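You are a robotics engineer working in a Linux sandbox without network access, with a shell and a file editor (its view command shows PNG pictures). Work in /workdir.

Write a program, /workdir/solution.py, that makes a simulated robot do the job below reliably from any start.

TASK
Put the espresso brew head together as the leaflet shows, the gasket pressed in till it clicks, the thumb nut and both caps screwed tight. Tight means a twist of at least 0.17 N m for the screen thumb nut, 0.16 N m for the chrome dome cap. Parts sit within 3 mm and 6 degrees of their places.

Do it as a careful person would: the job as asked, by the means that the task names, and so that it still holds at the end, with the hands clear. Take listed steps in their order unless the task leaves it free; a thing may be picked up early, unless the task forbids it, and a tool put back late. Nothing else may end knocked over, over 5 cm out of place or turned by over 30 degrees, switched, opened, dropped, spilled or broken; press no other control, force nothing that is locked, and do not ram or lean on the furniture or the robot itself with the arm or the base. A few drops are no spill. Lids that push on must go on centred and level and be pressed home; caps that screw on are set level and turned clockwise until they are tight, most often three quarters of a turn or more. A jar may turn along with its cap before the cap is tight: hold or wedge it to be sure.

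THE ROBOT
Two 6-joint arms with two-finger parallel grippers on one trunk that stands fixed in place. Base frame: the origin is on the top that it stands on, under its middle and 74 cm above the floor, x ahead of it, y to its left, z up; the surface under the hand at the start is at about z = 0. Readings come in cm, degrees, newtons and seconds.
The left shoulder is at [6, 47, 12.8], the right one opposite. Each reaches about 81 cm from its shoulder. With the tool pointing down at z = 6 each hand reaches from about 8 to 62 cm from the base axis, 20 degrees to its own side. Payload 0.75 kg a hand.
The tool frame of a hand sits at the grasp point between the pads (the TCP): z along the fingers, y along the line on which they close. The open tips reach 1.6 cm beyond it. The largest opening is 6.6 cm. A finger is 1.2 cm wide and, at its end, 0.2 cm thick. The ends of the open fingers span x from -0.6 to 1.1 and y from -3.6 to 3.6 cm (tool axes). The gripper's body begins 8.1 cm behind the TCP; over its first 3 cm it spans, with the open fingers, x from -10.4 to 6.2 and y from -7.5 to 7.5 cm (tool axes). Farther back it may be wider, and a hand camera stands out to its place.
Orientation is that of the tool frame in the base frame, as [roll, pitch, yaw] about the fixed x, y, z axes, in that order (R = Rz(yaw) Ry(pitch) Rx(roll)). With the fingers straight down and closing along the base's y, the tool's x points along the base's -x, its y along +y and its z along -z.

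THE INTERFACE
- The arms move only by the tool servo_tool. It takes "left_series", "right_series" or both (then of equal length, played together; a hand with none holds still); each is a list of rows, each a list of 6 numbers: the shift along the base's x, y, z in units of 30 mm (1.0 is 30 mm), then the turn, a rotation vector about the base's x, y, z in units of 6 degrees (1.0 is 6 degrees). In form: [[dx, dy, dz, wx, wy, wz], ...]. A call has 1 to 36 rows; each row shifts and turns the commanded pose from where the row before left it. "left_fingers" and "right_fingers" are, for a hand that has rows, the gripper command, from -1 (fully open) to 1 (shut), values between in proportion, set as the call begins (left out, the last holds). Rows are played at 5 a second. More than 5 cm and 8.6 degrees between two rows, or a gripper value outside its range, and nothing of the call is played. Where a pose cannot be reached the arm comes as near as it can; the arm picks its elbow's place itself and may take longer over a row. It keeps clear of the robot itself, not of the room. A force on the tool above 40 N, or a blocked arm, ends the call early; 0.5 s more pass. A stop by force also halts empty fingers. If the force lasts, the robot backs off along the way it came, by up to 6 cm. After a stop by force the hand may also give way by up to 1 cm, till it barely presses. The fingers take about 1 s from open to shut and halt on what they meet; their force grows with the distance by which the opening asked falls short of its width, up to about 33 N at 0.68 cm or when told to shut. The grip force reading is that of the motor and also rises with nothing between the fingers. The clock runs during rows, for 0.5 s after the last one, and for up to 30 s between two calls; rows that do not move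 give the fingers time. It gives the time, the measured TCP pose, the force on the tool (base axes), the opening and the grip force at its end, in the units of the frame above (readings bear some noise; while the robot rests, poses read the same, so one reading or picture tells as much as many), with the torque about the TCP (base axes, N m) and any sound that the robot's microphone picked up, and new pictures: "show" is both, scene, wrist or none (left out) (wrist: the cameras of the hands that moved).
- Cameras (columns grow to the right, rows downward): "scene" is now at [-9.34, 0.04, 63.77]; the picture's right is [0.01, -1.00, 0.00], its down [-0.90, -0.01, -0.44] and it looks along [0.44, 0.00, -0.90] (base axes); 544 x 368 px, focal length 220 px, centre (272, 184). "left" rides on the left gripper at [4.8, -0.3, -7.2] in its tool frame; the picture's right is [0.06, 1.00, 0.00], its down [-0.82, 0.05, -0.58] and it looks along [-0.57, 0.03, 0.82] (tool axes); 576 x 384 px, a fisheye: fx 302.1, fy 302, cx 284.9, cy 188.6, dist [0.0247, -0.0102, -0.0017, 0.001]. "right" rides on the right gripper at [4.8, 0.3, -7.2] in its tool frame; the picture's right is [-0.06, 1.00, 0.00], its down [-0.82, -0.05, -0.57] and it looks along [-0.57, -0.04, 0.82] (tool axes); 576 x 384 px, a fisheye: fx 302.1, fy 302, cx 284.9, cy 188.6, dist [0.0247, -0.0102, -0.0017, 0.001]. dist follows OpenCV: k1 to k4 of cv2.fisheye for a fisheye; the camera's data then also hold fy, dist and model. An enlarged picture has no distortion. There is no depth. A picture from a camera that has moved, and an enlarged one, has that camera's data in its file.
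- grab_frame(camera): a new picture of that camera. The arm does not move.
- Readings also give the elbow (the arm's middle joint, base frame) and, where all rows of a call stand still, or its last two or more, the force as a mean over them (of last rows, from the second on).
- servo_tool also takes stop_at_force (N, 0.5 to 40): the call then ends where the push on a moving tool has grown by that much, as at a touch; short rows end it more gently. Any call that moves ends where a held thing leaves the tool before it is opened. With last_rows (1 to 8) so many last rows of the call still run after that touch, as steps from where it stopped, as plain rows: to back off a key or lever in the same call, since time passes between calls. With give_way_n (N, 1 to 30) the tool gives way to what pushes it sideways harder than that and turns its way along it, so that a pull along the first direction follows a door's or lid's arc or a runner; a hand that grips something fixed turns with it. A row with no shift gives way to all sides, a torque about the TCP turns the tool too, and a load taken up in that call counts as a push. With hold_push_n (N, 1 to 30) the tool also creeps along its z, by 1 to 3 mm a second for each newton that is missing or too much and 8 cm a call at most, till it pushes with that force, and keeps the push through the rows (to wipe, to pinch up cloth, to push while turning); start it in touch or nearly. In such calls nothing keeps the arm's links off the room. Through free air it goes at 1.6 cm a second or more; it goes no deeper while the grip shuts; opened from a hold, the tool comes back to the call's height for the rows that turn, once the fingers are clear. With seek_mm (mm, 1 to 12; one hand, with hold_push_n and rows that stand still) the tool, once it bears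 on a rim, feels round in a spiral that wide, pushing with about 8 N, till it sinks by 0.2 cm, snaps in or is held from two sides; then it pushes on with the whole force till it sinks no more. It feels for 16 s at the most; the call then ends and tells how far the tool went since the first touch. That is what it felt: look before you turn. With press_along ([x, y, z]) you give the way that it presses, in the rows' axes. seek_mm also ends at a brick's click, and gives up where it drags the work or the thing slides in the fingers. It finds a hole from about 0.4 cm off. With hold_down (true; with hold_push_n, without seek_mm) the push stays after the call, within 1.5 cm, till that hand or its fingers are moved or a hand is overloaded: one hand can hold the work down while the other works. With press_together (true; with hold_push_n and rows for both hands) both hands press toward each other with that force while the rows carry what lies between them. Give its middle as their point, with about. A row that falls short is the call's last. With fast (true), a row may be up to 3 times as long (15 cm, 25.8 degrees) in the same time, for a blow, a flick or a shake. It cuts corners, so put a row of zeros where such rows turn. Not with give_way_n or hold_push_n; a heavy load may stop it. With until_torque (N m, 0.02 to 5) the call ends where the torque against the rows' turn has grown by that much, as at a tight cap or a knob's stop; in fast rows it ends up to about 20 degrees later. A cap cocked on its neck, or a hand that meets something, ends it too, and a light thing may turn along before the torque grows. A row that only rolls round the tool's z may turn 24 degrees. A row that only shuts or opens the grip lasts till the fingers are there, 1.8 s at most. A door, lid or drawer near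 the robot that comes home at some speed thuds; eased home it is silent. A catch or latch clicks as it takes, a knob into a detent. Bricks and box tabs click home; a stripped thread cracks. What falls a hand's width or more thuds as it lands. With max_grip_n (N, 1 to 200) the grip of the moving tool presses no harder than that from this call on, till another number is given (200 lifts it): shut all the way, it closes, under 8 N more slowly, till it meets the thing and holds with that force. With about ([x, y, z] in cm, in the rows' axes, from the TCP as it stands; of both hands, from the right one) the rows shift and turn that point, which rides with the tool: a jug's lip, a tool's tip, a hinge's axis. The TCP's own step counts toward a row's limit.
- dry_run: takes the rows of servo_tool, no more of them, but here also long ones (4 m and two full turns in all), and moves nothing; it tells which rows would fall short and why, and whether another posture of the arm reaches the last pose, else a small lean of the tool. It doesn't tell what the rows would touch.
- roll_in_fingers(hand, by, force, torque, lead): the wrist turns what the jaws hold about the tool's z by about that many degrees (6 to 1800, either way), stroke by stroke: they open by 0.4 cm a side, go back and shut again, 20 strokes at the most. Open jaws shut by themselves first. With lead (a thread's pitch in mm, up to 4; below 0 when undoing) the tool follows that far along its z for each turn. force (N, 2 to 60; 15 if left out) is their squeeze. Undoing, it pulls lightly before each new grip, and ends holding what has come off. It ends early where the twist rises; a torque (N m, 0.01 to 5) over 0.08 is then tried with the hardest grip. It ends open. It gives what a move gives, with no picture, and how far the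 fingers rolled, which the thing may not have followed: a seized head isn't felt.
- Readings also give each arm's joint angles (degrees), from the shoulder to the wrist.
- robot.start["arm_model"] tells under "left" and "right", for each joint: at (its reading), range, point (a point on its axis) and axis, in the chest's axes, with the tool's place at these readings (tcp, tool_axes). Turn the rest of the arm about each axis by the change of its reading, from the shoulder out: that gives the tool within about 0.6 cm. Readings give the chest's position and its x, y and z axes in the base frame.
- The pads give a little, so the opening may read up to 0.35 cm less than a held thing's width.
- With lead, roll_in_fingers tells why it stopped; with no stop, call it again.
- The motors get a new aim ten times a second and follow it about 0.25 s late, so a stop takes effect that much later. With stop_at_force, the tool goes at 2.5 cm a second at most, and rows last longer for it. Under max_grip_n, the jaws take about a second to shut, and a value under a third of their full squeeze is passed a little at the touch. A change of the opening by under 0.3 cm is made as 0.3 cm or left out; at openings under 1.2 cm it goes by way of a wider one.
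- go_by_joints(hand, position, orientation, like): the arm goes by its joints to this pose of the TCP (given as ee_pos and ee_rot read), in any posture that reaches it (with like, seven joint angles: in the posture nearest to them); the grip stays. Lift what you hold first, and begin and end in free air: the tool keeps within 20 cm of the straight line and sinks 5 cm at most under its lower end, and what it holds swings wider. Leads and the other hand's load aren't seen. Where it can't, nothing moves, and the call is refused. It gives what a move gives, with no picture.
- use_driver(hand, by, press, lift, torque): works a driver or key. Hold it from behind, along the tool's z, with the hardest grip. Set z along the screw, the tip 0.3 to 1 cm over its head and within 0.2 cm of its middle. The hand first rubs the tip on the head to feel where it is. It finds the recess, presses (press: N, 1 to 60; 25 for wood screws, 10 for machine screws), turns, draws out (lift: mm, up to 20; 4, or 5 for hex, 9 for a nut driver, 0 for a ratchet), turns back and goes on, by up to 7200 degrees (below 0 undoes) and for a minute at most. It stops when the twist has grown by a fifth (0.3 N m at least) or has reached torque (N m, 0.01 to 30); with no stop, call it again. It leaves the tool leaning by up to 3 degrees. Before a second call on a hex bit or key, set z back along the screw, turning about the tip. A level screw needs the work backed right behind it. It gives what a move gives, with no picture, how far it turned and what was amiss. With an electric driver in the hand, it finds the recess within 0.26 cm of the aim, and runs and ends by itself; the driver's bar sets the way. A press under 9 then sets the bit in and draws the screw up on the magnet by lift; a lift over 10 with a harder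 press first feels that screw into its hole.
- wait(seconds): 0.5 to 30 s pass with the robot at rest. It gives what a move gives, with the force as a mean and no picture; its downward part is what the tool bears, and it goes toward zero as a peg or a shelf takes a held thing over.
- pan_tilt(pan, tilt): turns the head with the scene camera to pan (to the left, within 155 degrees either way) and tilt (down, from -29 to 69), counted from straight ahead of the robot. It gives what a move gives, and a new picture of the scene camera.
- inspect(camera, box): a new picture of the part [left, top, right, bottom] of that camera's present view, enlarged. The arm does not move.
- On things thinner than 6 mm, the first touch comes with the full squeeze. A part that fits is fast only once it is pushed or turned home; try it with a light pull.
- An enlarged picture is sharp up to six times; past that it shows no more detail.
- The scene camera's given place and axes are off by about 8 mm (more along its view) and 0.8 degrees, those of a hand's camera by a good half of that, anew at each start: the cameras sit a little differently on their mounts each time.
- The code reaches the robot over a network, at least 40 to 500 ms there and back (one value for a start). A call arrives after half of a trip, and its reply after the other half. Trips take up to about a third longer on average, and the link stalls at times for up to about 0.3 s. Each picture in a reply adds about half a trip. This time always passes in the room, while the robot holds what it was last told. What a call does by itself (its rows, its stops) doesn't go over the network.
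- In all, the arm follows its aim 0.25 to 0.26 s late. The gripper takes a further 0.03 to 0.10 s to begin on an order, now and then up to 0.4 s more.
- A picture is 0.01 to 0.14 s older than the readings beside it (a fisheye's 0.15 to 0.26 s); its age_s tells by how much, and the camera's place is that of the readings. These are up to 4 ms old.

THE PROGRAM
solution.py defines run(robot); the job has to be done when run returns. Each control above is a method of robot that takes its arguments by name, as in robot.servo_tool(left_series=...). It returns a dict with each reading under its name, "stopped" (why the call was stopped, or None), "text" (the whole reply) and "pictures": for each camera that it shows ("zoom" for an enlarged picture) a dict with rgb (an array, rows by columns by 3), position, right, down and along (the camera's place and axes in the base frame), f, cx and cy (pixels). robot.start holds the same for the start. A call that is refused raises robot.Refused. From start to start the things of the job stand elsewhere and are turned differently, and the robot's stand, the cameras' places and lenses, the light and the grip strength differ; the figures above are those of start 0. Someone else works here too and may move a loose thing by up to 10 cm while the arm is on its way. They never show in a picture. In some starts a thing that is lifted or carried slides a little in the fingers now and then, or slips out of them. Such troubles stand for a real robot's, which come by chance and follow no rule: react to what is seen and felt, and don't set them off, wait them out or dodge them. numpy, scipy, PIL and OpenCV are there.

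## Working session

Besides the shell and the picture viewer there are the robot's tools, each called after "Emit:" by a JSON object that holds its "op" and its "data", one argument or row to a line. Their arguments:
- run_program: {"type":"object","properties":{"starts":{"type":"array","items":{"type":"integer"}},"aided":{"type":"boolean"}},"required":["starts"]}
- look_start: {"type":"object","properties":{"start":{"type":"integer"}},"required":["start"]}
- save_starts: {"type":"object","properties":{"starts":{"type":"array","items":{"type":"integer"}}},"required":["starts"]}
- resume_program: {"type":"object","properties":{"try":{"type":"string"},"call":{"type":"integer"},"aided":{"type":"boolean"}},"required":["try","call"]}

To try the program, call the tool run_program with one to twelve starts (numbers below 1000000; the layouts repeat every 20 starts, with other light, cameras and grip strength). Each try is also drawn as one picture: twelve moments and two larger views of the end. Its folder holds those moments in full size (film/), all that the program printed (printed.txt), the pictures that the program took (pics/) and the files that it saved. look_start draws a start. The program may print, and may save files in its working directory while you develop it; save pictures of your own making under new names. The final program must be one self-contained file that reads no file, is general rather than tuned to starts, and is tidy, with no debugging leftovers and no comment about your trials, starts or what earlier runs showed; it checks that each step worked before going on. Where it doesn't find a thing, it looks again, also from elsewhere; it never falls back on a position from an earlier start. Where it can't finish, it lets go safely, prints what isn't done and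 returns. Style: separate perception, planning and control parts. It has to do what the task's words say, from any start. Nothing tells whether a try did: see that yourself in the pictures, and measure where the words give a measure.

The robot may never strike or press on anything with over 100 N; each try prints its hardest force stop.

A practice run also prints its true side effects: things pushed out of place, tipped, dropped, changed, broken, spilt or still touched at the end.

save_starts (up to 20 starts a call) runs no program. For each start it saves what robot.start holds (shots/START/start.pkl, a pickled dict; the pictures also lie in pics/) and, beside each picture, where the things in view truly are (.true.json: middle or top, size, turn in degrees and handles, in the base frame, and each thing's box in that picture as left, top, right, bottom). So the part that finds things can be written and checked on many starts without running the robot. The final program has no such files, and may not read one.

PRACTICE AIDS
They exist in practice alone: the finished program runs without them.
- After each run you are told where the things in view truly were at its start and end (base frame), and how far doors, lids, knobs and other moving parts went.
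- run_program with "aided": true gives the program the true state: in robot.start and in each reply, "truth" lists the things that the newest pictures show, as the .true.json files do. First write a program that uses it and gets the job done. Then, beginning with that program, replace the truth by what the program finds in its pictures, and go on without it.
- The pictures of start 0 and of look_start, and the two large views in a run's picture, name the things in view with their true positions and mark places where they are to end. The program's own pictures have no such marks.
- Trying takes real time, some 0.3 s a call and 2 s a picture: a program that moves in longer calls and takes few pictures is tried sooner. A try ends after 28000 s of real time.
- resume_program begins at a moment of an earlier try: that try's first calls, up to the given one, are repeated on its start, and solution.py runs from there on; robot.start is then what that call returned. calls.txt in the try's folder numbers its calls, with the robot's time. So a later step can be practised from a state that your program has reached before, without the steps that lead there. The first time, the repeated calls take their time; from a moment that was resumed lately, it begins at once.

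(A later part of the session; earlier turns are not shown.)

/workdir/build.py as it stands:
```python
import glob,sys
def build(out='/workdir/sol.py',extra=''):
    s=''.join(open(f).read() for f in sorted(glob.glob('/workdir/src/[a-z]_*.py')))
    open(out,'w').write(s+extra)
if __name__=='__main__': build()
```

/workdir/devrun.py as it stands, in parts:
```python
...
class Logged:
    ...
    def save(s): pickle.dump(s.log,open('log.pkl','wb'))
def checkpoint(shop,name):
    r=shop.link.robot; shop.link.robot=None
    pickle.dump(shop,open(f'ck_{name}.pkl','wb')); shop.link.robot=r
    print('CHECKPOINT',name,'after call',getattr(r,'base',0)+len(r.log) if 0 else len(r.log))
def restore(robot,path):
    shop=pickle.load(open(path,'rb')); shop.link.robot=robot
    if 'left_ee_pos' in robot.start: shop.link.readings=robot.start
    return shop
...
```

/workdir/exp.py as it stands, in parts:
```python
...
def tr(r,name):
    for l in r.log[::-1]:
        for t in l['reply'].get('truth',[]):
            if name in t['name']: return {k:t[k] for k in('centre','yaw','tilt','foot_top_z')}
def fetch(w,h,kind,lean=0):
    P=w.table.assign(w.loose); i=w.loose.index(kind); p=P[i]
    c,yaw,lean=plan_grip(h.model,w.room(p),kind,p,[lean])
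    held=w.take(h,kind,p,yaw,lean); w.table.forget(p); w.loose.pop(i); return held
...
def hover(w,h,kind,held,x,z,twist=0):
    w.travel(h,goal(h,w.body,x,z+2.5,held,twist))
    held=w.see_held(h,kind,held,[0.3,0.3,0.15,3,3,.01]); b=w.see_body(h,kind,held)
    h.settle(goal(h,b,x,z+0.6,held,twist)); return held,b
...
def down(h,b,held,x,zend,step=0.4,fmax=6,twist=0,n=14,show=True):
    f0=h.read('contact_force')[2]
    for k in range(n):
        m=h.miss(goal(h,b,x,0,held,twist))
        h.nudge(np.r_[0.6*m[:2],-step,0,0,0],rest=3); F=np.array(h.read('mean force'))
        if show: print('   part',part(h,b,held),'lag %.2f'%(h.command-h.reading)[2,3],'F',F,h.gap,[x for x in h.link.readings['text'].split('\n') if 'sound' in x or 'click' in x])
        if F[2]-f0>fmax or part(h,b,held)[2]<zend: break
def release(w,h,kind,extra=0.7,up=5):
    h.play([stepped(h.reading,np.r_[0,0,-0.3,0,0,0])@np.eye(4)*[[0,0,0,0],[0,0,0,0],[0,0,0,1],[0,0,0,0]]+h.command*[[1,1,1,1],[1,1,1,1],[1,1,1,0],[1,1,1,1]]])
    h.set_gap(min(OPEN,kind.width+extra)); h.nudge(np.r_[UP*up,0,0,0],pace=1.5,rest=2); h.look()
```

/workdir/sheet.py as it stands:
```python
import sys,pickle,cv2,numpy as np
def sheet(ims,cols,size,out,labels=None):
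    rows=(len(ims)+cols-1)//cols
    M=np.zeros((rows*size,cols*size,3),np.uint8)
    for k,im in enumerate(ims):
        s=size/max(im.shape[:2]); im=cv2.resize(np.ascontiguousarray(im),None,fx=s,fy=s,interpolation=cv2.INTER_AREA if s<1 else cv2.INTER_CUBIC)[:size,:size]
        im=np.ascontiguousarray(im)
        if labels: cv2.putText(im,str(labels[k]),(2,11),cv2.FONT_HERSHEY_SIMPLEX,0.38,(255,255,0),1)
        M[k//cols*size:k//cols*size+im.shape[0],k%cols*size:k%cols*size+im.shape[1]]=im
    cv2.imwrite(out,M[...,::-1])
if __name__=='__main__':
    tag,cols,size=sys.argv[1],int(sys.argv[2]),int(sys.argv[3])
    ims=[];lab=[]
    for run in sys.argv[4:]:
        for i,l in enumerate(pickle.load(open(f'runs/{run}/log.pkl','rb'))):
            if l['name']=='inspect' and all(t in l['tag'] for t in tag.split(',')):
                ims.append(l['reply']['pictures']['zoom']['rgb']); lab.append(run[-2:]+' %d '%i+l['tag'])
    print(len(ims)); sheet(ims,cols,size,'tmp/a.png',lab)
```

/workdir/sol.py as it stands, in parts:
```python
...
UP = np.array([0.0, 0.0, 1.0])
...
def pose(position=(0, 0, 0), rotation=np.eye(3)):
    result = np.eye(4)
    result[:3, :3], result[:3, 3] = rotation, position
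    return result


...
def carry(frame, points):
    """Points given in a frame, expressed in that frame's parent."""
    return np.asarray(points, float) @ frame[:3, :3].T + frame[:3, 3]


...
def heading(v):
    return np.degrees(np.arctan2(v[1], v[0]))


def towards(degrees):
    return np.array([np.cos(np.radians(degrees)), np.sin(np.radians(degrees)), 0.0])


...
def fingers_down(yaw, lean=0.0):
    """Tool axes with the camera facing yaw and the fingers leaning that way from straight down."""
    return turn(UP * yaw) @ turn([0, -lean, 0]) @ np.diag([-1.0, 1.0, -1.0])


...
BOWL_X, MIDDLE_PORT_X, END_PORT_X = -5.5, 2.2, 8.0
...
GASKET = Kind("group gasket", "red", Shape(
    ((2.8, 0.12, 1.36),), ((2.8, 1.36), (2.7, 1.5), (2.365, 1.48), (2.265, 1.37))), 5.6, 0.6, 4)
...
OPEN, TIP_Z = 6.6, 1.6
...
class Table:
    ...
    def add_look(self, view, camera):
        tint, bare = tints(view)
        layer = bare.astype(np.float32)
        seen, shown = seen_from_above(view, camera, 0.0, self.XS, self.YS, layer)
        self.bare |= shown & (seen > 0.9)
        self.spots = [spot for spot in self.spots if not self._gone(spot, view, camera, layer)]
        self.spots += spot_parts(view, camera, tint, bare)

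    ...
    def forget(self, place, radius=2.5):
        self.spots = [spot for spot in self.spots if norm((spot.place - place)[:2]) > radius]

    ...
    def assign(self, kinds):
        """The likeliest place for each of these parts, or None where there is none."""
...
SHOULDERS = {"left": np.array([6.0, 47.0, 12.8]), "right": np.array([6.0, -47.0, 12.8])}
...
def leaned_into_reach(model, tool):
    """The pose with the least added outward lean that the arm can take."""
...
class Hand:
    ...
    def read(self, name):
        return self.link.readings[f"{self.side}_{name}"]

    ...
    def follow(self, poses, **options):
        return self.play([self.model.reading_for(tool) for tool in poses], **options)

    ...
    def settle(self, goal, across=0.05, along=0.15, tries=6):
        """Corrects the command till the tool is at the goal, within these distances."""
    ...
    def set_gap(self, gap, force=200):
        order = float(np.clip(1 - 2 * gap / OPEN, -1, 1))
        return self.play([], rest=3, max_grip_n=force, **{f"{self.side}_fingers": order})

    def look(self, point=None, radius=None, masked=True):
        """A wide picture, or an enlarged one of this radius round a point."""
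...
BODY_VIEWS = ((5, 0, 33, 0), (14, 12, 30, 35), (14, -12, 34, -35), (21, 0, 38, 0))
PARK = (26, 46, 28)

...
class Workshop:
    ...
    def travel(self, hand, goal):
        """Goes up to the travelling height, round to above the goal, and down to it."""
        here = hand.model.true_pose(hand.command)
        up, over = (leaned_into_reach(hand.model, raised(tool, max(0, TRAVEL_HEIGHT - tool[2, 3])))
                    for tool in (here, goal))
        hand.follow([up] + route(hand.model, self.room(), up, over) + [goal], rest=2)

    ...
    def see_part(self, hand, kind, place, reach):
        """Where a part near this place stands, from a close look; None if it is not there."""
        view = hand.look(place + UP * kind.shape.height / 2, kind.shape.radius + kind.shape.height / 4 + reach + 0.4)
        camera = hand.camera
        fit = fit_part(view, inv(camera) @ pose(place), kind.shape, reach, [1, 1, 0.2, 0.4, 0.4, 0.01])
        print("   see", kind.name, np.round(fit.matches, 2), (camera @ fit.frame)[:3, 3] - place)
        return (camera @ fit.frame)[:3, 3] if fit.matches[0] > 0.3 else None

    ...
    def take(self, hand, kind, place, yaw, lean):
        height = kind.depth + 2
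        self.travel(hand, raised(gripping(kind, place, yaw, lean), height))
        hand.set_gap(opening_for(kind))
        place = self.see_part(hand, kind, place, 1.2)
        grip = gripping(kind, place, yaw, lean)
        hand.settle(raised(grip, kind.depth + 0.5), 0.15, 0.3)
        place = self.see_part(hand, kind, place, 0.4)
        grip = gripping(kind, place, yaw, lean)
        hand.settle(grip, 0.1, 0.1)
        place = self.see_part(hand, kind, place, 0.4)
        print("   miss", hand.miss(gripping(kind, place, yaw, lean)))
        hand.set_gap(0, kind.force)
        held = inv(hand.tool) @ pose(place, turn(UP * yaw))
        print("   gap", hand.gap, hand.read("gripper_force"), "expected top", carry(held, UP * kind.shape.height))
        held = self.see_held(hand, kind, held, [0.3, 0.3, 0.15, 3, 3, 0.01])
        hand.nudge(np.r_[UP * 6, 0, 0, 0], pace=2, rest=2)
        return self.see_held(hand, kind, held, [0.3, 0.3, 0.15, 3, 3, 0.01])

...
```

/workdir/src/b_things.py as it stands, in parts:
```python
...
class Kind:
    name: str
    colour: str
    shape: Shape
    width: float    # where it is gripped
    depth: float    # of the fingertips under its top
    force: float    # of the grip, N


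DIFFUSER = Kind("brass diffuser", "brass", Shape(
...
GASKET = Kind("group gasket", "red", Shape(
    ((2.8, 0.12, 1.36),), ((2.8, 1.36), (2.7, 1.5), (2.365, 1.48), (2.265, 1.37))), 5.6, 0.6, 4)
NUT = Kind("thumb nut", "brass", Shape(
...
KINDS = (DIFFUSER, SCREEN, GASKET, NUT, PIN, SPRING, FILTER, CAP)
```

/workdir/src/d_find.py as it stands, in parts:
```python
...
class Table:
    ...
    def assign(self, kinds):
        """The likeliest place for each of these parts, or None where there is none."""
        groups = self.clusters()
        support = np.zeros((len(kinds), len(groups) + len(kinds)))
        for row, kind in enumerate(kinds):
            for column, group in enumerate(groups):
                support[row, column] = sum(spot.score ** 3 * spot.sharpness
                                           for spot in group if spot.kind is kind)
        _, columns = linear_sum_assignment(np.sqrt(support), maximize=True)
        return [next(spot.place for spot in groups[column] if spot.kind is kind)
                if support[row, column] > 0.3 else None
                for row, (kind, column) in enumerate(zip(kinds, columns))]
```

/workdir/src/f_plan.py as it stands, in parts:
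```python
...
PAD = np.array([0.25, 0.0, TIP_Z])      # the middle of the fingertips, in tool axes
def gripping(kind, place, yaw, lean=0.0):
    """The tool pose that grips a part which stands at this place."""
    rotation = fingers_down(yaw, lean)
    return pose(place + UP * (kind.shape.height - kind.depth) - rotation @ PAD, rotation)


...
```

```bash
cd /workdir; cut -c1-170 runs/013_start11/printed.txt | head -32
```

```text
{'centre': [22.3, -0.4, 6.0], 'yaw': 16.0, 'tilt': 0, 'foot_top_z': [5.2, 6.8]}
   see shower screen [0.67] [-0.27 -0.03 -0.02]
   see shower screen [0.61] [ 0.03 -0.05 -0.09]
   see shower screen [0.78] [ 0.   -0.04  0.04]
   miss [ 0.05  0.01  0.02  0.41 -0.1   0.05]
   gap 4.39 9.2 expected top [0.17 0.04 0.74]
   held shower screen [0.78] top [ 0.18 -0.    0.77] axis [-0.14 -0.94]
   held shower screen [0.8] top [0.18 0.   0.77] axis [ 0.16 -0.46]
   held shower screen [0.78] top [0.19 0.   0.75] axis [-0.   -0.13]
   body [0.87 0.83] [np.int64(91), np.int64(359)] [-0.09 -0.    0.04  0.17 -0.    0.05] sd [0.01 0.01 0.01 0.1  0.08 0.04]
   part [-5.47 -0.09  8.42] lag -0.52 F [ 0.19 -0.69  1.42] 4.39 []
   part [-5.54  0.04  7.94] lag -0.43 F [ 0.4  -0.96  1.25] 4.39 []
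   part [-5.51  0.01  7.6 ] lag -0.49 F [ 0.02 -0.52  1.76] 4.39 []
   part [-5.48 -0.03  7.24] lag -0.53 F [-0.08 -0.66  1.12] 4.39 []
   part [-5.53  0.01  6.92] lag -0.61 F [-0.27  0.01  2.63] 4.39 []
   part [-5.53 -0.02  6.53] lag -0.62 F [ 0.11 -0.12  1.99] 4.39 []
   part [-5.54  0.03  6.05] lag -0.54 F [ 0.27 -0.05  1.42] 4.39 []
   part [-5.52 -0.01  5.73] lag -0.62 F [-0.15  0.43  5.64] 4.37 []
   part [-5.51 -0.08  5.64] lag -0.93 F [-0.6   1.31  7.84] 4.39 []
{'centre': [22.3, -0.4, 6.4], 'yaw': -14.0, 'tilt': 0, 'foot_top_z': [5.8, 7.0]}
CHECKPOINT screen after call 42
   see group gasket [0.03] [0.44 0.68 0.02]
Traceback (most recent call last):
  File "solution.py", line 12, in run
    held=fetch(w,h,GASKET); held,b=hover(w,h,GASKET,held,BOWL_X,7.2)
  File "/workdir/exp.py", line 10, in fetch
    held=w.take(h,kind,p,yaw,lean); w.table.forget(p); w.loose.pop(i); return held
  File "/workdir/sol.py", line 1127, in take
```

```bash
cd /workdir && wc -l src/*.py sol.py && python3 - <<'EOF'
s=open('src/h_job.py').read()
s=s.replace('''        place = self.see_part(hand, kind, place, 1.2)
''','''        place = self.see_part(hand, kind, place, 1.2)
        if place is None:
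            return None
''')
s=s.replace('''        place = self.see_part(hand, kind, place, 0.4)
        grip''','''        place = self.see_part(hand, kind, place, 0.4)
        if place is None:
            return None
        grip''')
s+='''
    def look_around(self, hand, place, kind):
        self.table.forget(place)
        bearing = heading(place - SHOULDERS[hand.side])
        for twist in (0, 90, -90):
            goal = pose(place * [1, 1, 0] - 5 * towards(bearing + twist) + UP * 23, fingers_down(bearing + twist))
            self.travel(hand, leaned_into_reach(hand.model, goal))
            hand.set_gap(OPEN)
            self.table.add_look(hand.look(), hand.camera)
            if self.table.assign(self.loose)[self.loose.index(kind)] is not None:
                return
'''
open('src/h_job.py','w').write(s)
s=open('exp.py').read()
s=s.replace("    held=w.take(h,kind,p,yaw,lean); w.table","    held=w.take(h,kind,p,yaw,lean)\n    if held is None: w.look_around(h,p,kind); return fetch(w,h,kind,lean)\n    w.table")
open('exp.py','w').write(s)
s=open('src/h_job.py').read()
s=s.replace('''        print("   see",''','''        if VERBOSE: print("   see",''').replace('''        print("   miss"''','''        if VERBOSE: print("   miss"''')
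s=s.replace("PARK = (","VERBOSE = False\nPARK = (")
open('src/h_job.py','w').write(s)
EOF
python3 build.py
cat > solution.py <<'EOF'
import sys; sys.path.insert(0,'/workdir')
from exp import *
def run(robot):
    r=Logged(robot)
    try:
        w=restore(r,'/workdir/runs/013_start11/ck_screen.pkl'); h=w.hands[0]
        held=fetch(w,h,GASKET); held,b=hover(w,h,GASKET,held,BOWL_X,7.2)
        down(h,b,held,BOWL_X,4.8,0.3,4); h.look(carry(b,[BOWL_X,0,6.5]),4.5); release(w,h,GASKET); print(tr(r,'gasket')); w.b=b; checkpoint(w,'gasket')
        h.look(carry(b,[BOWL_X,0,6.5]),4.5)
    finally: r.save()
EOF
```

```text
    92 src/a_geometry.py
    62 src/b_things.py
   252 src/c_edges.py
   216 src/d_find.py
    94 src/e_arm.py
   155 src/f_plan.py
   115 src/g_control.py
   163 src/h_job.py
  1149 sol.py
  2298 total
```

Emit:
{"op": "resume_program", "data": {
  "try": "013_start11",
  "call": 101,
  "aided": true
}}

```text
start 11: the program crashed; ended at 200 s after 12 calls; force stops 0; side effects: none; picture: runs/014_start11/film.png
truly, at the start (base frame, cm): brew head body middle [27.8, -0.7, 4.1], turned -2.0 degrees; brass diffuser middle [5.8, 21.6, 0.8], turned 27.0 degrees; shower screen middle [33.6, 32.6, 0.6], turned 30.0 degrees; brass valve pin middle [3.8, -14.7, 2.0], turned 13.0 degrees; valve spring middle [33.5, -44.2, 1.2], turned 122.0 degrees; blue jet filter middle [37.4, -13.9, 2.0], turned 141.0 degrees; group gasket middle [27.3, 12.7, 0.8], turned -135.0 degrees; screen thumb nut middle [11.5, 4.5, 0.7], turned 24.0 degrees; chrome dome cap middle [13.4, -21.5, 1.7], turned 108.0 degrees; chrome dome cap middle [32.9, -29.3, 1.7], turned -153.0 degrees; leaflet middle [57.5, -5.9, 13.3], turned -93.0 degrees
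truly, at the end (base frame, cm): brew head body middle [27.8, -0.7, 4.1], turned -2.0 degrees; brass diffuser middle [22.3, -0.4, 6.0], turned 16.0 degrees; shower screen middle [22.3, -0.4, 6.4], turned -14.0 degrees; brass valve pin middle [3.8, -14.7, 2.0], turned 13.0 degrees; valve spring middle [33.5, -44.2, 1.2], turned 122.0 degrees; blue jet filter middle [37.4, -13.9, 2.0], turned 141.0 degrees; group gasket middle [34.4, 14.5, 0.8], turned -126.0 degrees; screen thumb nut middle [11.5, 4.5, 0.7], turned 24.0 degrees; chrome dome cap middle [13.4, -21.5, 1.7], turned 108.0 degrees; chrome dome cap middle [32.9, -29.3, 1.7], turned -153.0 degrees; leaflet middle [57.5, -5.9, 13.3], turned -93.0 degrees
Traceback (most recent call last):
  File "solution.py", line 7, in run
    held=fetch(w,h,GASKET); held,b=hover(w,h,GASKET,held,BOWL_X,7.2)
  File "/workdir/exp.py", line 11, in fetch
    if held is None: w.look_around(h,p,kind); return fetch(w,h,kind,lean)
                                                     ~~~~~^^^^^^^^^^^^^^^
  File "/workdir/exp.py", line 9, in fetch
    c,yaw,lean=plan_grip(h.model,w.room(p),kind,p,[lean])
               ~~~~~~~~~^^^^^^^^^^^^^^^^^^^^^^^^^^^^^^^^^
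  File "/workdir/sol.py", line 858, in plan_grip
    bearing = heading(place - SHOULDERS[model.side])
                      ~~~~~~^~~~~~~~~~~~~~~~~~~~~~~
TypeError: unsupported operand type(s) for -: 'NoneType' and 'float'
```

```bash
cd /workdir; python3 sheet.py '' 5 320 014_start11
```

```text
4
```

View /workdir/tmp/a.png

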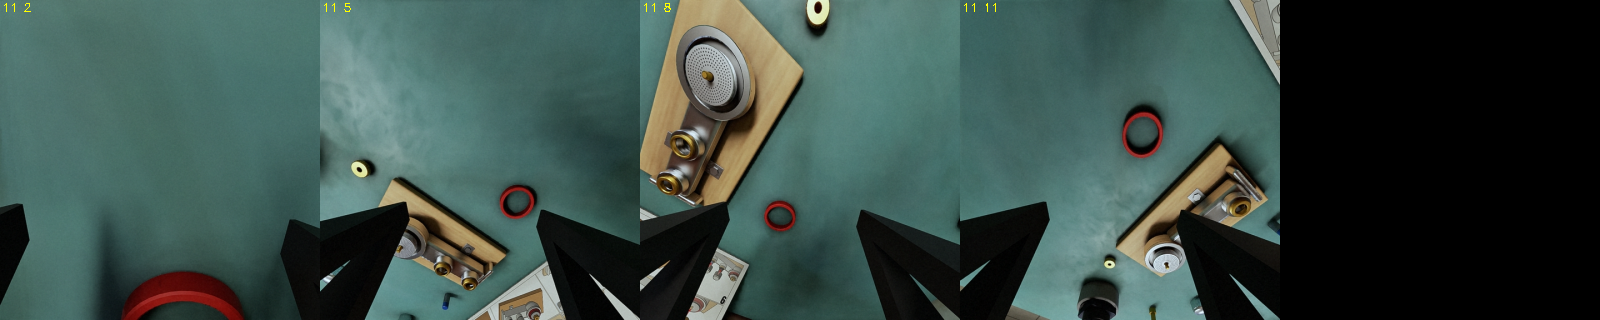

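```bash
cd /workdir && sed -i 's/spot.kind is kind/spot.kind == kind/g' src/d_find.py && python3 build.py
```

```text
(no output)
```

Emit:
{"op": "resume_program", "data": {
  "try": "013_start11",
  "call": 101,
  "aided": true
}}

```text
start 11: the program ran to its end; ended at 218 s after 34 calls; force stops 0; side effects: none; picture: runs/015_start11/film.png
truly, at the start (base frame, cm): brew head body middle [27.8, -0.7, 4.1], turned -2.0 degrees; brass diffuser middle [5.8, 21.6, 0.8], turned 27.0 degrees; shower screen middle [33.6, 32.6, 0.6], turned 30.0 degrees; brass valve pin middle [3.8, -14.7, 2.0], turned 13.0 degrees; valve spring middle [33.5, -44.2, 1.2], turned 122.0 degrees; blue jet filter middle [37.4, -13.9, 2.0], turned 141.0 degrees; group gasket middle [27.3, 12.7, 0.8], turned -135.0 degrees; screen thumb nut middle [11.5, 4.5, 0.7], turned 24.0 degrees; chrome dome cap middle [13.4, -21.5, 1.7], turned 108.0 degrees; chrome dome cap middle [32.9, -29.3, 1.7], turned -153.0 degrees; leaflet middle [57.5, -5.9, 13.3], turned -93.0 degrees
truly, at the end (base frame, cm): brew head body middle [27.8, -0.7, 4.1], turned -2.0 degrees; brass diffuser middle [22.3, -0.4, 6.0], turned 16.0 degrees; shower screen middle [22.3, -0.4, 6.4], turned -14.0 degrees; brass valve pin middle [3.8, -14.7, 2.0], turned 13.0 degrees; valve spring middle [33.5, -44.2, 1.2], turned 122.0 degrees; blue jet filter middle [37.4, -13.9, 2.0], turned 141.0 degrees; group gasket middle [21.4, -1.0, 7.3], turned -164.0 degrees; screen thumb nut middle [11.5, 4.5, 0.7], turned 24.0 degrees; chrome dome cap middle [13.4, -21.5, 1.7], turned 108.0 degrees; chrome dome cap middle [32.9, -29.3, 1.7], turned -153.0 degrees; leaflet middle [57.5, -5.9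, 13.3], turned -93.0 degrees
   gap 3.57 4.0 expected top [0.18 0.01 0.94]
   held group gasket [0.17] top [ 0.16 -0.3   0.89] axis [-0.17 -1.95]
   held group gasket [0.11] top [0.12 0.26 0.9 ] axis [-0.79 -1.85]
   held group gasket [0.23] top [0.33 0.8  0.94] axis [-1.41 -2.33]
   body [0.9  0.86] [np.int64(87), np.int64(329)] [-0.09 -0.    0.03  0.07  0.03  0.06] sd [0.01 0.01 0.01 0.1  0.08 0.05]
   part [-5.52  0.1   7.45] lag -0.50 F [ 0.63 -1.14  1.26] 3.57 []
   part [-5.53  0.01  7.2 ] lag -0.55 F [ 0.3  -0.69  1.75] 3.57 []
   part [-5.56  0.04  6.88] lag -0.53 F [ 0.81 -1.02  4.89] 5.46 []
   part [-5.53 -0.04  6.76] lag -0.71 F [-0.3  -0.54  5.83] 5.54 []
{'centre': [21.4, -1.0, 7.3], 'yaw': -164.0, 'tilt': 18, 'foot_top_z': [5.6, 9.1]}
CHECKPOINT gasket after call 33
```

```bash
cd /workdir; python3 sheet.py '' 6 260 015_start11
```

```text
12
```

View /workdir/tmp/a.png

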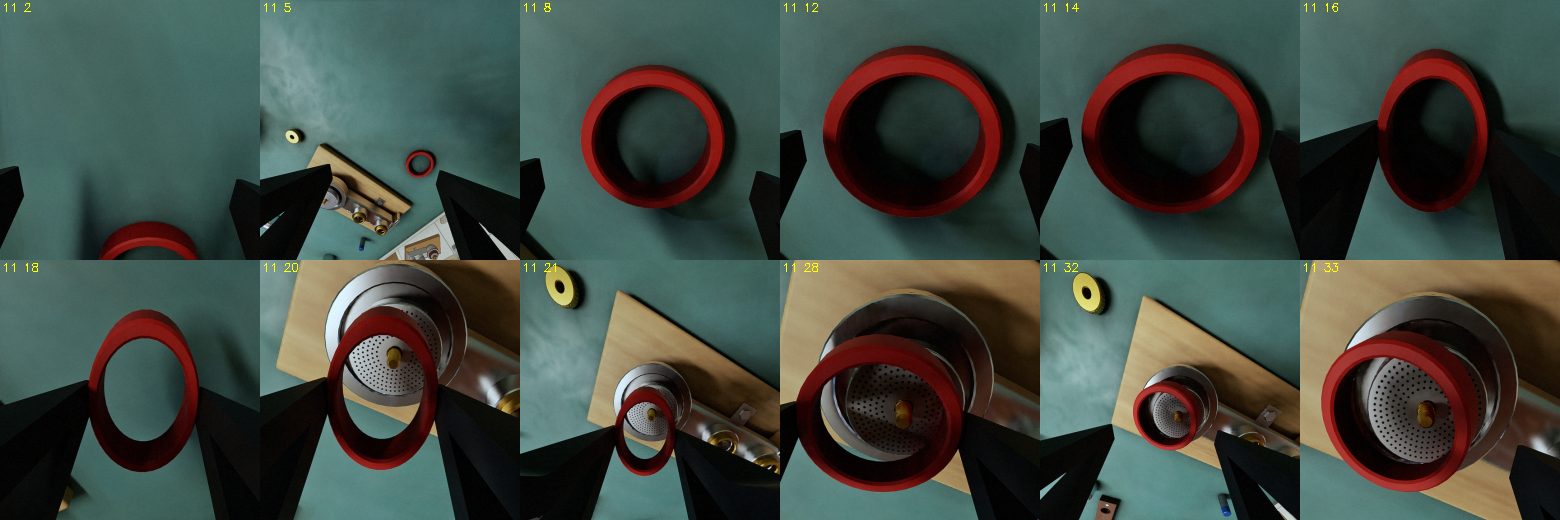

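```bash
cd /workdir && python3 - <<'EOF'
s=open('src/b_things.py').read()
s=s.replace("    force: float    # of the grip, N\n","    force: float    # of the grip, N\n    aside: float = 0.0      # from its axis to the middle of the grip\n")
s=s.replace("5.6, 0.6, 4)","0.55, 0.6, 12, 2.53)")
open('src/b_things.py','w').write(s)
s=open('src/f_plan.py').read()
s=s.replace("rotation @ PAD, rotation)","rotation @ (PAD - [0, kind.aside, 0]), rotation)")
open('src/f_plan.py','w').write(s)
s=open('exp.py').read()
s=s.replace("[x for x in h.link.readings['text'].split('\\n') if 'sound' in x or 'click' in x]","odd(h)")
s+='''
USUAL=('time_s','left_ee','right_ee','left_contact','right_contact','left_mean','right_mean','left_torque','right_torque','left_finger_gap','right_finger_gap','left_gripper','right_gripper','left_joint angles','right_joint angles','left_elbow','right_elbow','chest','left joints allow','right joints allow','head pan','truth')
def odd(h): return [x for x in h.link.readings['text'].split('\\n') if not x.startswith(USUAL)]
'''
open('exp.py','w').write(s)
EOF
python3 build.py
cat > solution.py <<'EOF'
import sys; sys.path.insert(0,'/workdir')
from exp import *
def run(robot):
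    r=Logged(robot)
    try:
        w=restore(r,'/workdir/runs/013_start11/ck_screen.pkl'); h=w.hands[0]
        w.loose=[[k for k in KINDS if k.name==x.name][0] for x in w.loose]
        for s in w.table.spots: s.kind=[k for k in KINDS if k.name==s.kind.name][0]
        held=fetch(w,h,GASKET); held,b=hover(w,h,GASKET,held,BOWL_X,7.2)
        down(h,b,held,BOWL_X,6.35,0.3,4); h.look(carry(b,[BOWL_X,0,6.5]),4.5); release(w,h,GASKET); print(tr(r,'gasket')); w.b=b; checkpoint(w,'gasket')
        h.look(carry(b,[BOWL_X,0,6.5]),4.5)
        tip=pose(PAD,np.diag([-1.,1,-1]))
        h.set_gap(4.9); h.settle(goal(h,b,BOWL_X,8.3,tip)); h.look(carry(b,[BOWL_X,0,6.5]),4.5)
        down(h,b,tip,BOWL_X,6.2,0.4,30); h.look(carry(b,[BOWL_X,0,6.5]),4.5); print(tr(r,'gasket'))
        h.follow([goal(h,b,BOWL_X,11,tip)]); h.look(carry(b,[BOWL_X,0,6.5]),4.5); print(tr(r,'gasket'));checkpoint(w,'pressed')
    finally: r.save()
EOF
```

```text
(no output)
```

Emit:
{"op": "resume_program", "data": {
  "try": "013_start11",
  "call": 101,
  "aided": true
}}

```text
start 11: the program ran to its end; ended at 249 s after 62 calls; force stops 0; side effects: none; picture: runs/016_start11/film.png
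truly, at the start (base frame, cm): brew head body middle [27.8, -0.7, 4.1], turned -2.0 degrees; brass diffuser middle [5.8, 21.6, 0.8], turned 27.0 degrees; shower screen middle [33.6, 32.6, 0.6], turned 30.0 degrees; brass valve pin middle [3.8, -14.7, 2.0], turned 13.0 degrees; valve spring middle [33.5, -44.2, 1.2], turned 122.0 degrees; blue jet filter middle [37.4, -13.9, 2.0], turned 141.0 degrees; group gasket middle [27.3, 12.7, 0.8], turned -135.0 degrees; screen thumb nut middle [11.5, 4.5, 0.7], turned 24.0 degrees; chrome dome cap middle [13.4, -21.5, 1.7], turned 108.0 degrees; chrome dome cap middle [32.9, -29.3, 1.7], turned -153.0 degrees; leaflet middle [57.5, -5.9, 13.3], turned -93.0 degrees
truly, at the end (base frame, cm): brew head body middle [27.8, -0.7, 4.1], turned -2.0 degrees; brass diffuser middle [22.3, -0.5, 6.0], turned 16.0 degrees; shower screen middle [22.3, -0.5, 6.4], turned -12.0 degrees; brass valve pin middle [3.8, -14.7, 2.0], turned 13.0 degrees; valve spring middle [33.5, -44.2, 1.2], turned 122.0 degrees; blue jet filter middle [37.4, -13.9, 2.0], turned 141.0 degrees; group gasket middle [22.3, -0.5, 6.0], turned -148.0 degrees; screen thumb nut middle [11.5, 4.5, 0.7], turned 24.0 degrees; chrome dome cap middle [13.4, -21.5, 1.7], turned 108.0 degrees; chrome dome cap middle [32.9, -29.3, 1.7], turned -153.0 degrees; leaflet middle [57.5, -5.9, 13.3], turned -93.0 degrees
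   gap 0.46 10.3 expected top [ 0.19 -2.54  0.94]
   held group gasket [0.88] top [ 0.31 -2.5   0.93] axis [ 0.07 -0.18]
   held group gasket [0.88] top [ 0.28 -2.49  0.93] axis [ 0.62 -0.07]
   held group gasket [0.87] top [ 0.28 -2.5   0.93] axis [ 0.64 -0.09]
   body [0.81 0.84] [np.int64(96), np.int64(514)] [-0.11  0.02  0.03  0.21 -0.04  0.09] sd [0.01 0.01 0.01 0.1  0.06 0.04]
   part [-5.51 -0.05  7.78] lag -0.32 F [-0.9   2.69  0.35] 0.44 []
   part [-5.48 -0.16  7.59] lag -0.43 F [ 0.43 -1.44  1.4 ] 0.44 []
   part [-5.51 -0.07  7.17] lag -0.31 F [ 0.48 -1.2   1.39] 0.44 []
   part [-5.5  -0.09  6.98] lag -0.43 F [ 0.31 -1.45  1.2 ] 0.44 []
   part [-5.51 -0.    6.62] lag -0.36 F [ 0.46 -1.38  1.22] 0.44 []
   part [-5.52  0.07  6.24] lag -0.28 F [ 0.48 -1.42  1.24] 0.44 []
{'centre': [22.3, -0.4, 6.1], 'yaw': -150.0, 'tilt': 0, 'foot_top_z': [5.3, 6.8]}
CHECKPOINT gasket after call 38
   part [-5.52 -0.05  8.19] lag 0.71 F [ 2.26 -5.81  0.82] 4.85 []
   part [-5.54  0.01  7.9 ] lag 0.60 F [ 1.67 -4.93  0.49] 4.85 []
   part [-5.54  0.04  7.43] lag 0.67 F [ 1.94 -5.06  0.26] 4.85 []
   part [-5.52  0.02  7.29] lag 0.41 F [ 1.76 -4.95  0.19] 4.85 []
   part [-5.51  0.01  7.02] lag 0.28 F [ 1.37 -3.7   0.72] 4.85 []
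   part [-5.52 -0.07  6.82] lag 0.08 F [ 0.87 -3.    0.73] 4.85 []
   part [-5.49 -0.05  6.72] lag -0.22 F [ 1.25 -4.06  7.74] 4.85 []
   part [-5.49 -0.07  6.72] lag -0.62 F [ 0.38 -2.48 10.51] 4.85 []
   part [-5.51 -0.08  6.72] lag -1.02 F [ 0.26 -1.4  13.26] 4.85 []
   part [-5.51 -0.1   6.72] lag -1.42 F [-0.39  0.5  16.29] 4.85 []
   part [-5.51 -0.1   6.73] lag -1.83 F [-1.    2.35 19.23] 4.85 []
   part [-5.51 -0.11  6.72] lag -2.22 F [-2.05  5.02 23.61] 4.85 []
   part [-5.55 -0.17  6.64] lag -2.54 F [-2.55  8.45 27.49] 4.83 ['heard: snap']
   part [-5.53 -0.24  6.64] lag -2.94 F [-2.75  8.48 32.75] 4.85 []
{'centre': [22.3, -0.5, 6.0], 'yaw': -148.0, 'tilt': 0, 'foot_top_z': [5.2, 6.7]}
{'centre': [22.3, -0.5, 6.0], 'yaw': -148.0, 'tilt': 0, 'foot_top_z': [5.2, 6.7]}
CHECKPOINT pressed after call 62
```

```bash
cd /workdir; head -8 runs/016_start11/printed.txt; python3 sheet.py '' 8 200 016_start11
```

```text
   gap 0.46 10.3 expected top [ 0.19 -2.54  0.94]
   held group gasket [0.88] top [ 0.31 -2.5   0.93] axis [ 0.07 -0.18]
   held group gasket [0.88] top [ 0.28 -2.49  0.93] axis [ 0.62 -0.07]
   held group gasket [0.87] top [ 0.28 -2.5   0.93] axis [ 0.64 -0.09]
   body [0.81 0.84] [np.int64(96), np.int64(514)] [-0.11  0.02  0.03  0.21 -0.04  0.09] sd [0.01 0.01 0.01 0.1  0.06 0.04]
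   part [-5.51 -0.05  7.78] lag -0.32 F [-0.9   2.69  0.35] 0.44 []
   part [-5.48 -0.16  7.59] lag -0.43 F [ 0.43 -1.44  1.4 ] 0.44 []
   part [-5.51 -0.07  7.17] lag -0.31 F [ 0.48 -1.2   1.39] 0.44 []
15
```

View /workdir/tmp/a.png

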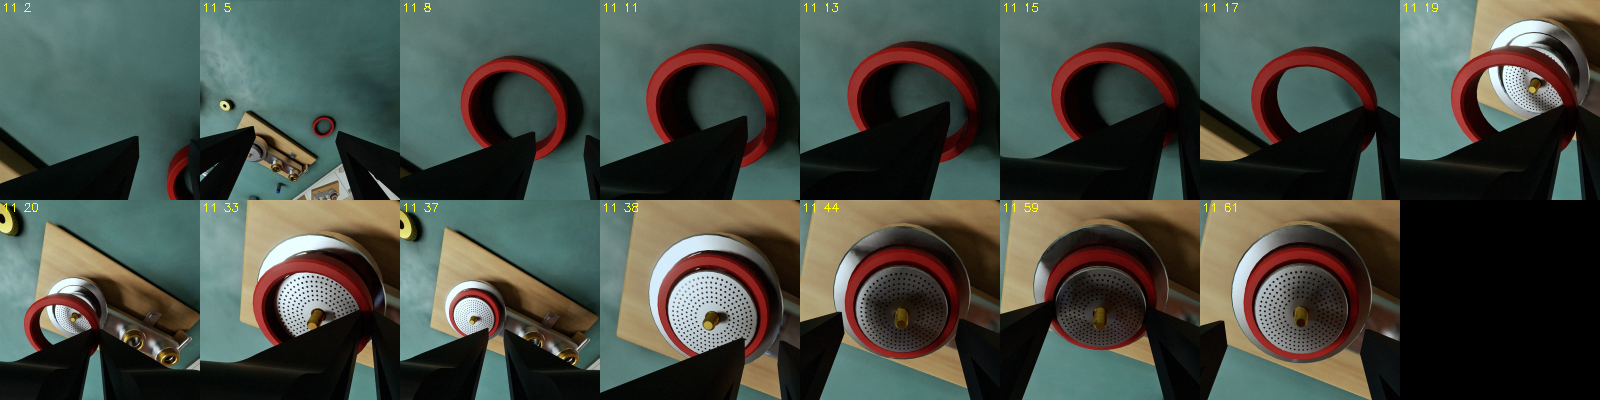

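```bash
cd /workdir && ls && wc -l src/*.py && cat src/a_geometry.py src/b_things.py
```

```text
__pycache__
build.py
bundle.py
collect.py
dev.py
devrun.py
exp.py
geo0.py
kin.py
lab.py
mont.py
pics
runs
sheet.py
shots
sol.py
solution.py
src
start0
t1.py
t10.py
t11.py
t2.py
t3.py
t4.py
t5.py
t6.py
t7.py
t8.py
t9.py
tmp
u1.py
u10.py
u2.py
u3.py
u4.py
u5.py
u6.py
u7.py
u8.py
u9.py
vis.py
   92 src/a_geometry.py
   63 src/b_things.py
  252 src/c_edges.py
  216 src/d_find.py
   94 src/e_arm.py
  155 src/f_plan.py
  115 src/g_control.py
  179 src/h_job.py
 1166 total
"""Puts the espresso brew head together with two arms and their hand cameras.

Lengths are in cm, angles in degrees, poses are 4 x 4 matrices. The file runs from the general
to the particular: geometry, the things, perception, the arm model, planning, control, the job.
"""
from dataclasses import dataclass, field

import cv2
import numpy as np
from numpy.linalg import inv, norm
from scipy.optimize import least_squares, linear_sum_assignment
from scipy.spatial.transform import Rotation

# ======================================================================================
# Geometry
# ======================================================================================

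UP = np.array([0.0, 0.0, 1.0])


def unit(v):
    return v / np.maximum(norm(v, axis=-1, keepdims=True), 1e-9)


def turn(vector):
    """The rotation matrix of a rotation vector."""
    return cv2.Rodrigues(np.radians(np.asarray(vector, float)))[0]


def turn_of(matrix):
    """The rotation vector of a rotation matrix."""
    return Rotation.from_matrix(matrix).as_rotvec(degrees=True)


def pose(position=(0, 0, 0), rotation=np.eye(3)):
    result = np.eye(4)
    result[:3, :3], result[:3, 3] = rotation, position
    return result


def pivot(point, vector):
    """The motion that turns about a point by a rotation vector."""
    rotation = turn(vector)
    return pose(point - rotation @ point, rotation)


def carry(frame, points):
    """Points given in a frame, expressed in that frame's parent."""
    return np.asarray(points, float) @ frame[:3, :3].T + frame[:3, 3]


def step_between(start, end):
    """The shift and the rotation vector that lead from one pose to another."""
    return np.r_[end[:3, 3] - start[:3, 3], turn_of(end[:3, :3] @ start[:3, :3].T)]


def stepped(start, step):
    return pose(start[:3, 3] + step[:3], turn(step[3:]) @ start[:3, :3])


def raised(frame, height):
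    return pose(UP * height) @ frame


def heading(v):
    return np.degrees(np.arctan2(v[1], v[0]))


def towards(degrees):
    return np.array([np.cos(np.radians(degrees)), np.sin(np.radians(degrees)), 0.0])


def wrap(degrees):
    return (degrees + 180.0) % 360.0 - 180.0


def angle_between(a, b):
    return np.degrees(np.arctan2(norm(np.cross(a, b)), np.dot(a, b)))


def turn_onto(a, b):
    """The smallest rotation vector that takes direction a to direction b."""
    return unit(np.cross(a, b)) * angle_between(a, b)


def fingers_down(yaw, lean=0.0):
    """Tool axes with the camera facing yaw and the fingers leaning that way from straight down."""
    return turn(UP * yaw) @ turn([0, -lean, 0]) @ np.diag([-1.0, 1.0, -1.0])


def box_corners(xs, ys, zs):
    return np.array([[x, y, z] for x in xs for y in ys for z in zs], float)


# ======================================================================================
# The things
# ======================================================================================


@dataclass(frozen=True)
class Shape:
    """A round thing that stands on z = 0."""
    drums: tuple    # (radius, bottom, top) of the cylinders that make up its outside
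    rims: tuple     # (radius, height) of its sharp circles

    @property
    def radius(self):
        return max(radius for radius, _, _ in self.drums)

    @property
    def height(self):
        return max([top for _, _, top in self.drums] + [z for _, z in self.rims])


# The body's frame lies on the table under the middle of its board, x from bowl to flange.
BOARD = np.array([11.95, 6.45, 1.58])   # half length, half width, height of the upper edge
BOWL_X, MIDDLE_PORT_X, END_PORT_X = -5.5, 2.2, 8.0
NECK = ((1.2, 6.5, 7.17),)
NECK_RIMS = ((1.6, 6.38), (1.52, 6.5), (1.2, 7.17), (1.09, 7.3))
BODY = (
    (BOWL_X, Shape(((3.6, 4.4, 5.59),), ((3.6, 5.59), (3.53, 5.7), (2.93, 5.7), (2.84, 5.59)))),
    (BOWL_X, Shape(((0.3, 5.6, 8.1),), ())),
    (MIDDLE_PORT_X, Shape(NECK, NECK_RIMS + ((1.05, 7.3), (0.93, 7.17)))),
    (END_PORT_X, Shape(NECK, NECK_RIMS + ((0.83, 7.3), (0.73, 7.17)))),
)


@dataclass(frozen=True)
class Kind:
    name: str
    colour: str
    shape: Shape
    width: float    # where it is gripped
    depth: float    # of the fingertips under its top
    force: float    # of the grip, N
    aside: float = 0.0      # from its axis to the middle of the grip


DIFFUSER = Kind("brass diffuser", "brass", Shape(
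    ((2.0, 0.12, 1.46),), ((2.0, 1.46), (1.9, 1.6), (0.435, 1.6), (0.355, 1.42))), 4.0, 1.0, 15)
SCREEN = Kind("shower screen", "steel", Shape(
    ((2.2, 0.05, 1.12),), ((2.2, 1.12), (2.165, 1.2), (0.375, 1.22))), 4.4, 0.7, 10)
GASKET = Kind("group gasket", "red", Shape(
    ((2.8, 0.12, 1.36),), ((2.8, 1.36), (2.7, 1.5), (2.365, 1.48), (2.265, 1.37))), 0.55, 0.6, 12, 2.53)
NUT = Kind("thumb nut", "brass", Shape(
    ((1.19, 0.1, 1.32),), ((1.2, 1.32), (1.125, 1.4), (0.407, 1.4), (0.333, 1.32))), 2.4, 0.9, 20)
PIN = Kind("valve pin", "brass", Shape(
    ((0.9, 0.15, 1.6), (0.6, 1.6, 3.84)), ((0.9, 1.6), (0.6, 3.84), (0.45, 4.0))), 1.2, 1.2, 15)
SPRING = Kind("valve spring", "steel", Shape(
    ((0.85, 0.1, 2.3),), ((0.85, 2.3), (0.65, 2.3))), 1.7, 1.0, 8)
FILTER = Kind("jet filter", "blue", Shape(
    ((0.7, 0.1, 3.89),), ((0.7, 2.75), (0.7, 3.89), (0.6, 4.0))), 1.4, 1.0, 12)
CAP = Kind("dome cap", "steel", Shape(
    ((1.59, 0.1, 2.61), (1.4, 2.61, 3.1)), ((1.6, 2.61), (1.55, 2.73), (1.4, 3.1))), 3.2, 1.8, 20)
KINDS = (DIFFUSER, SCREEN, GASKET, NUT, PIN, SPRING, FILTER, CAP)
```

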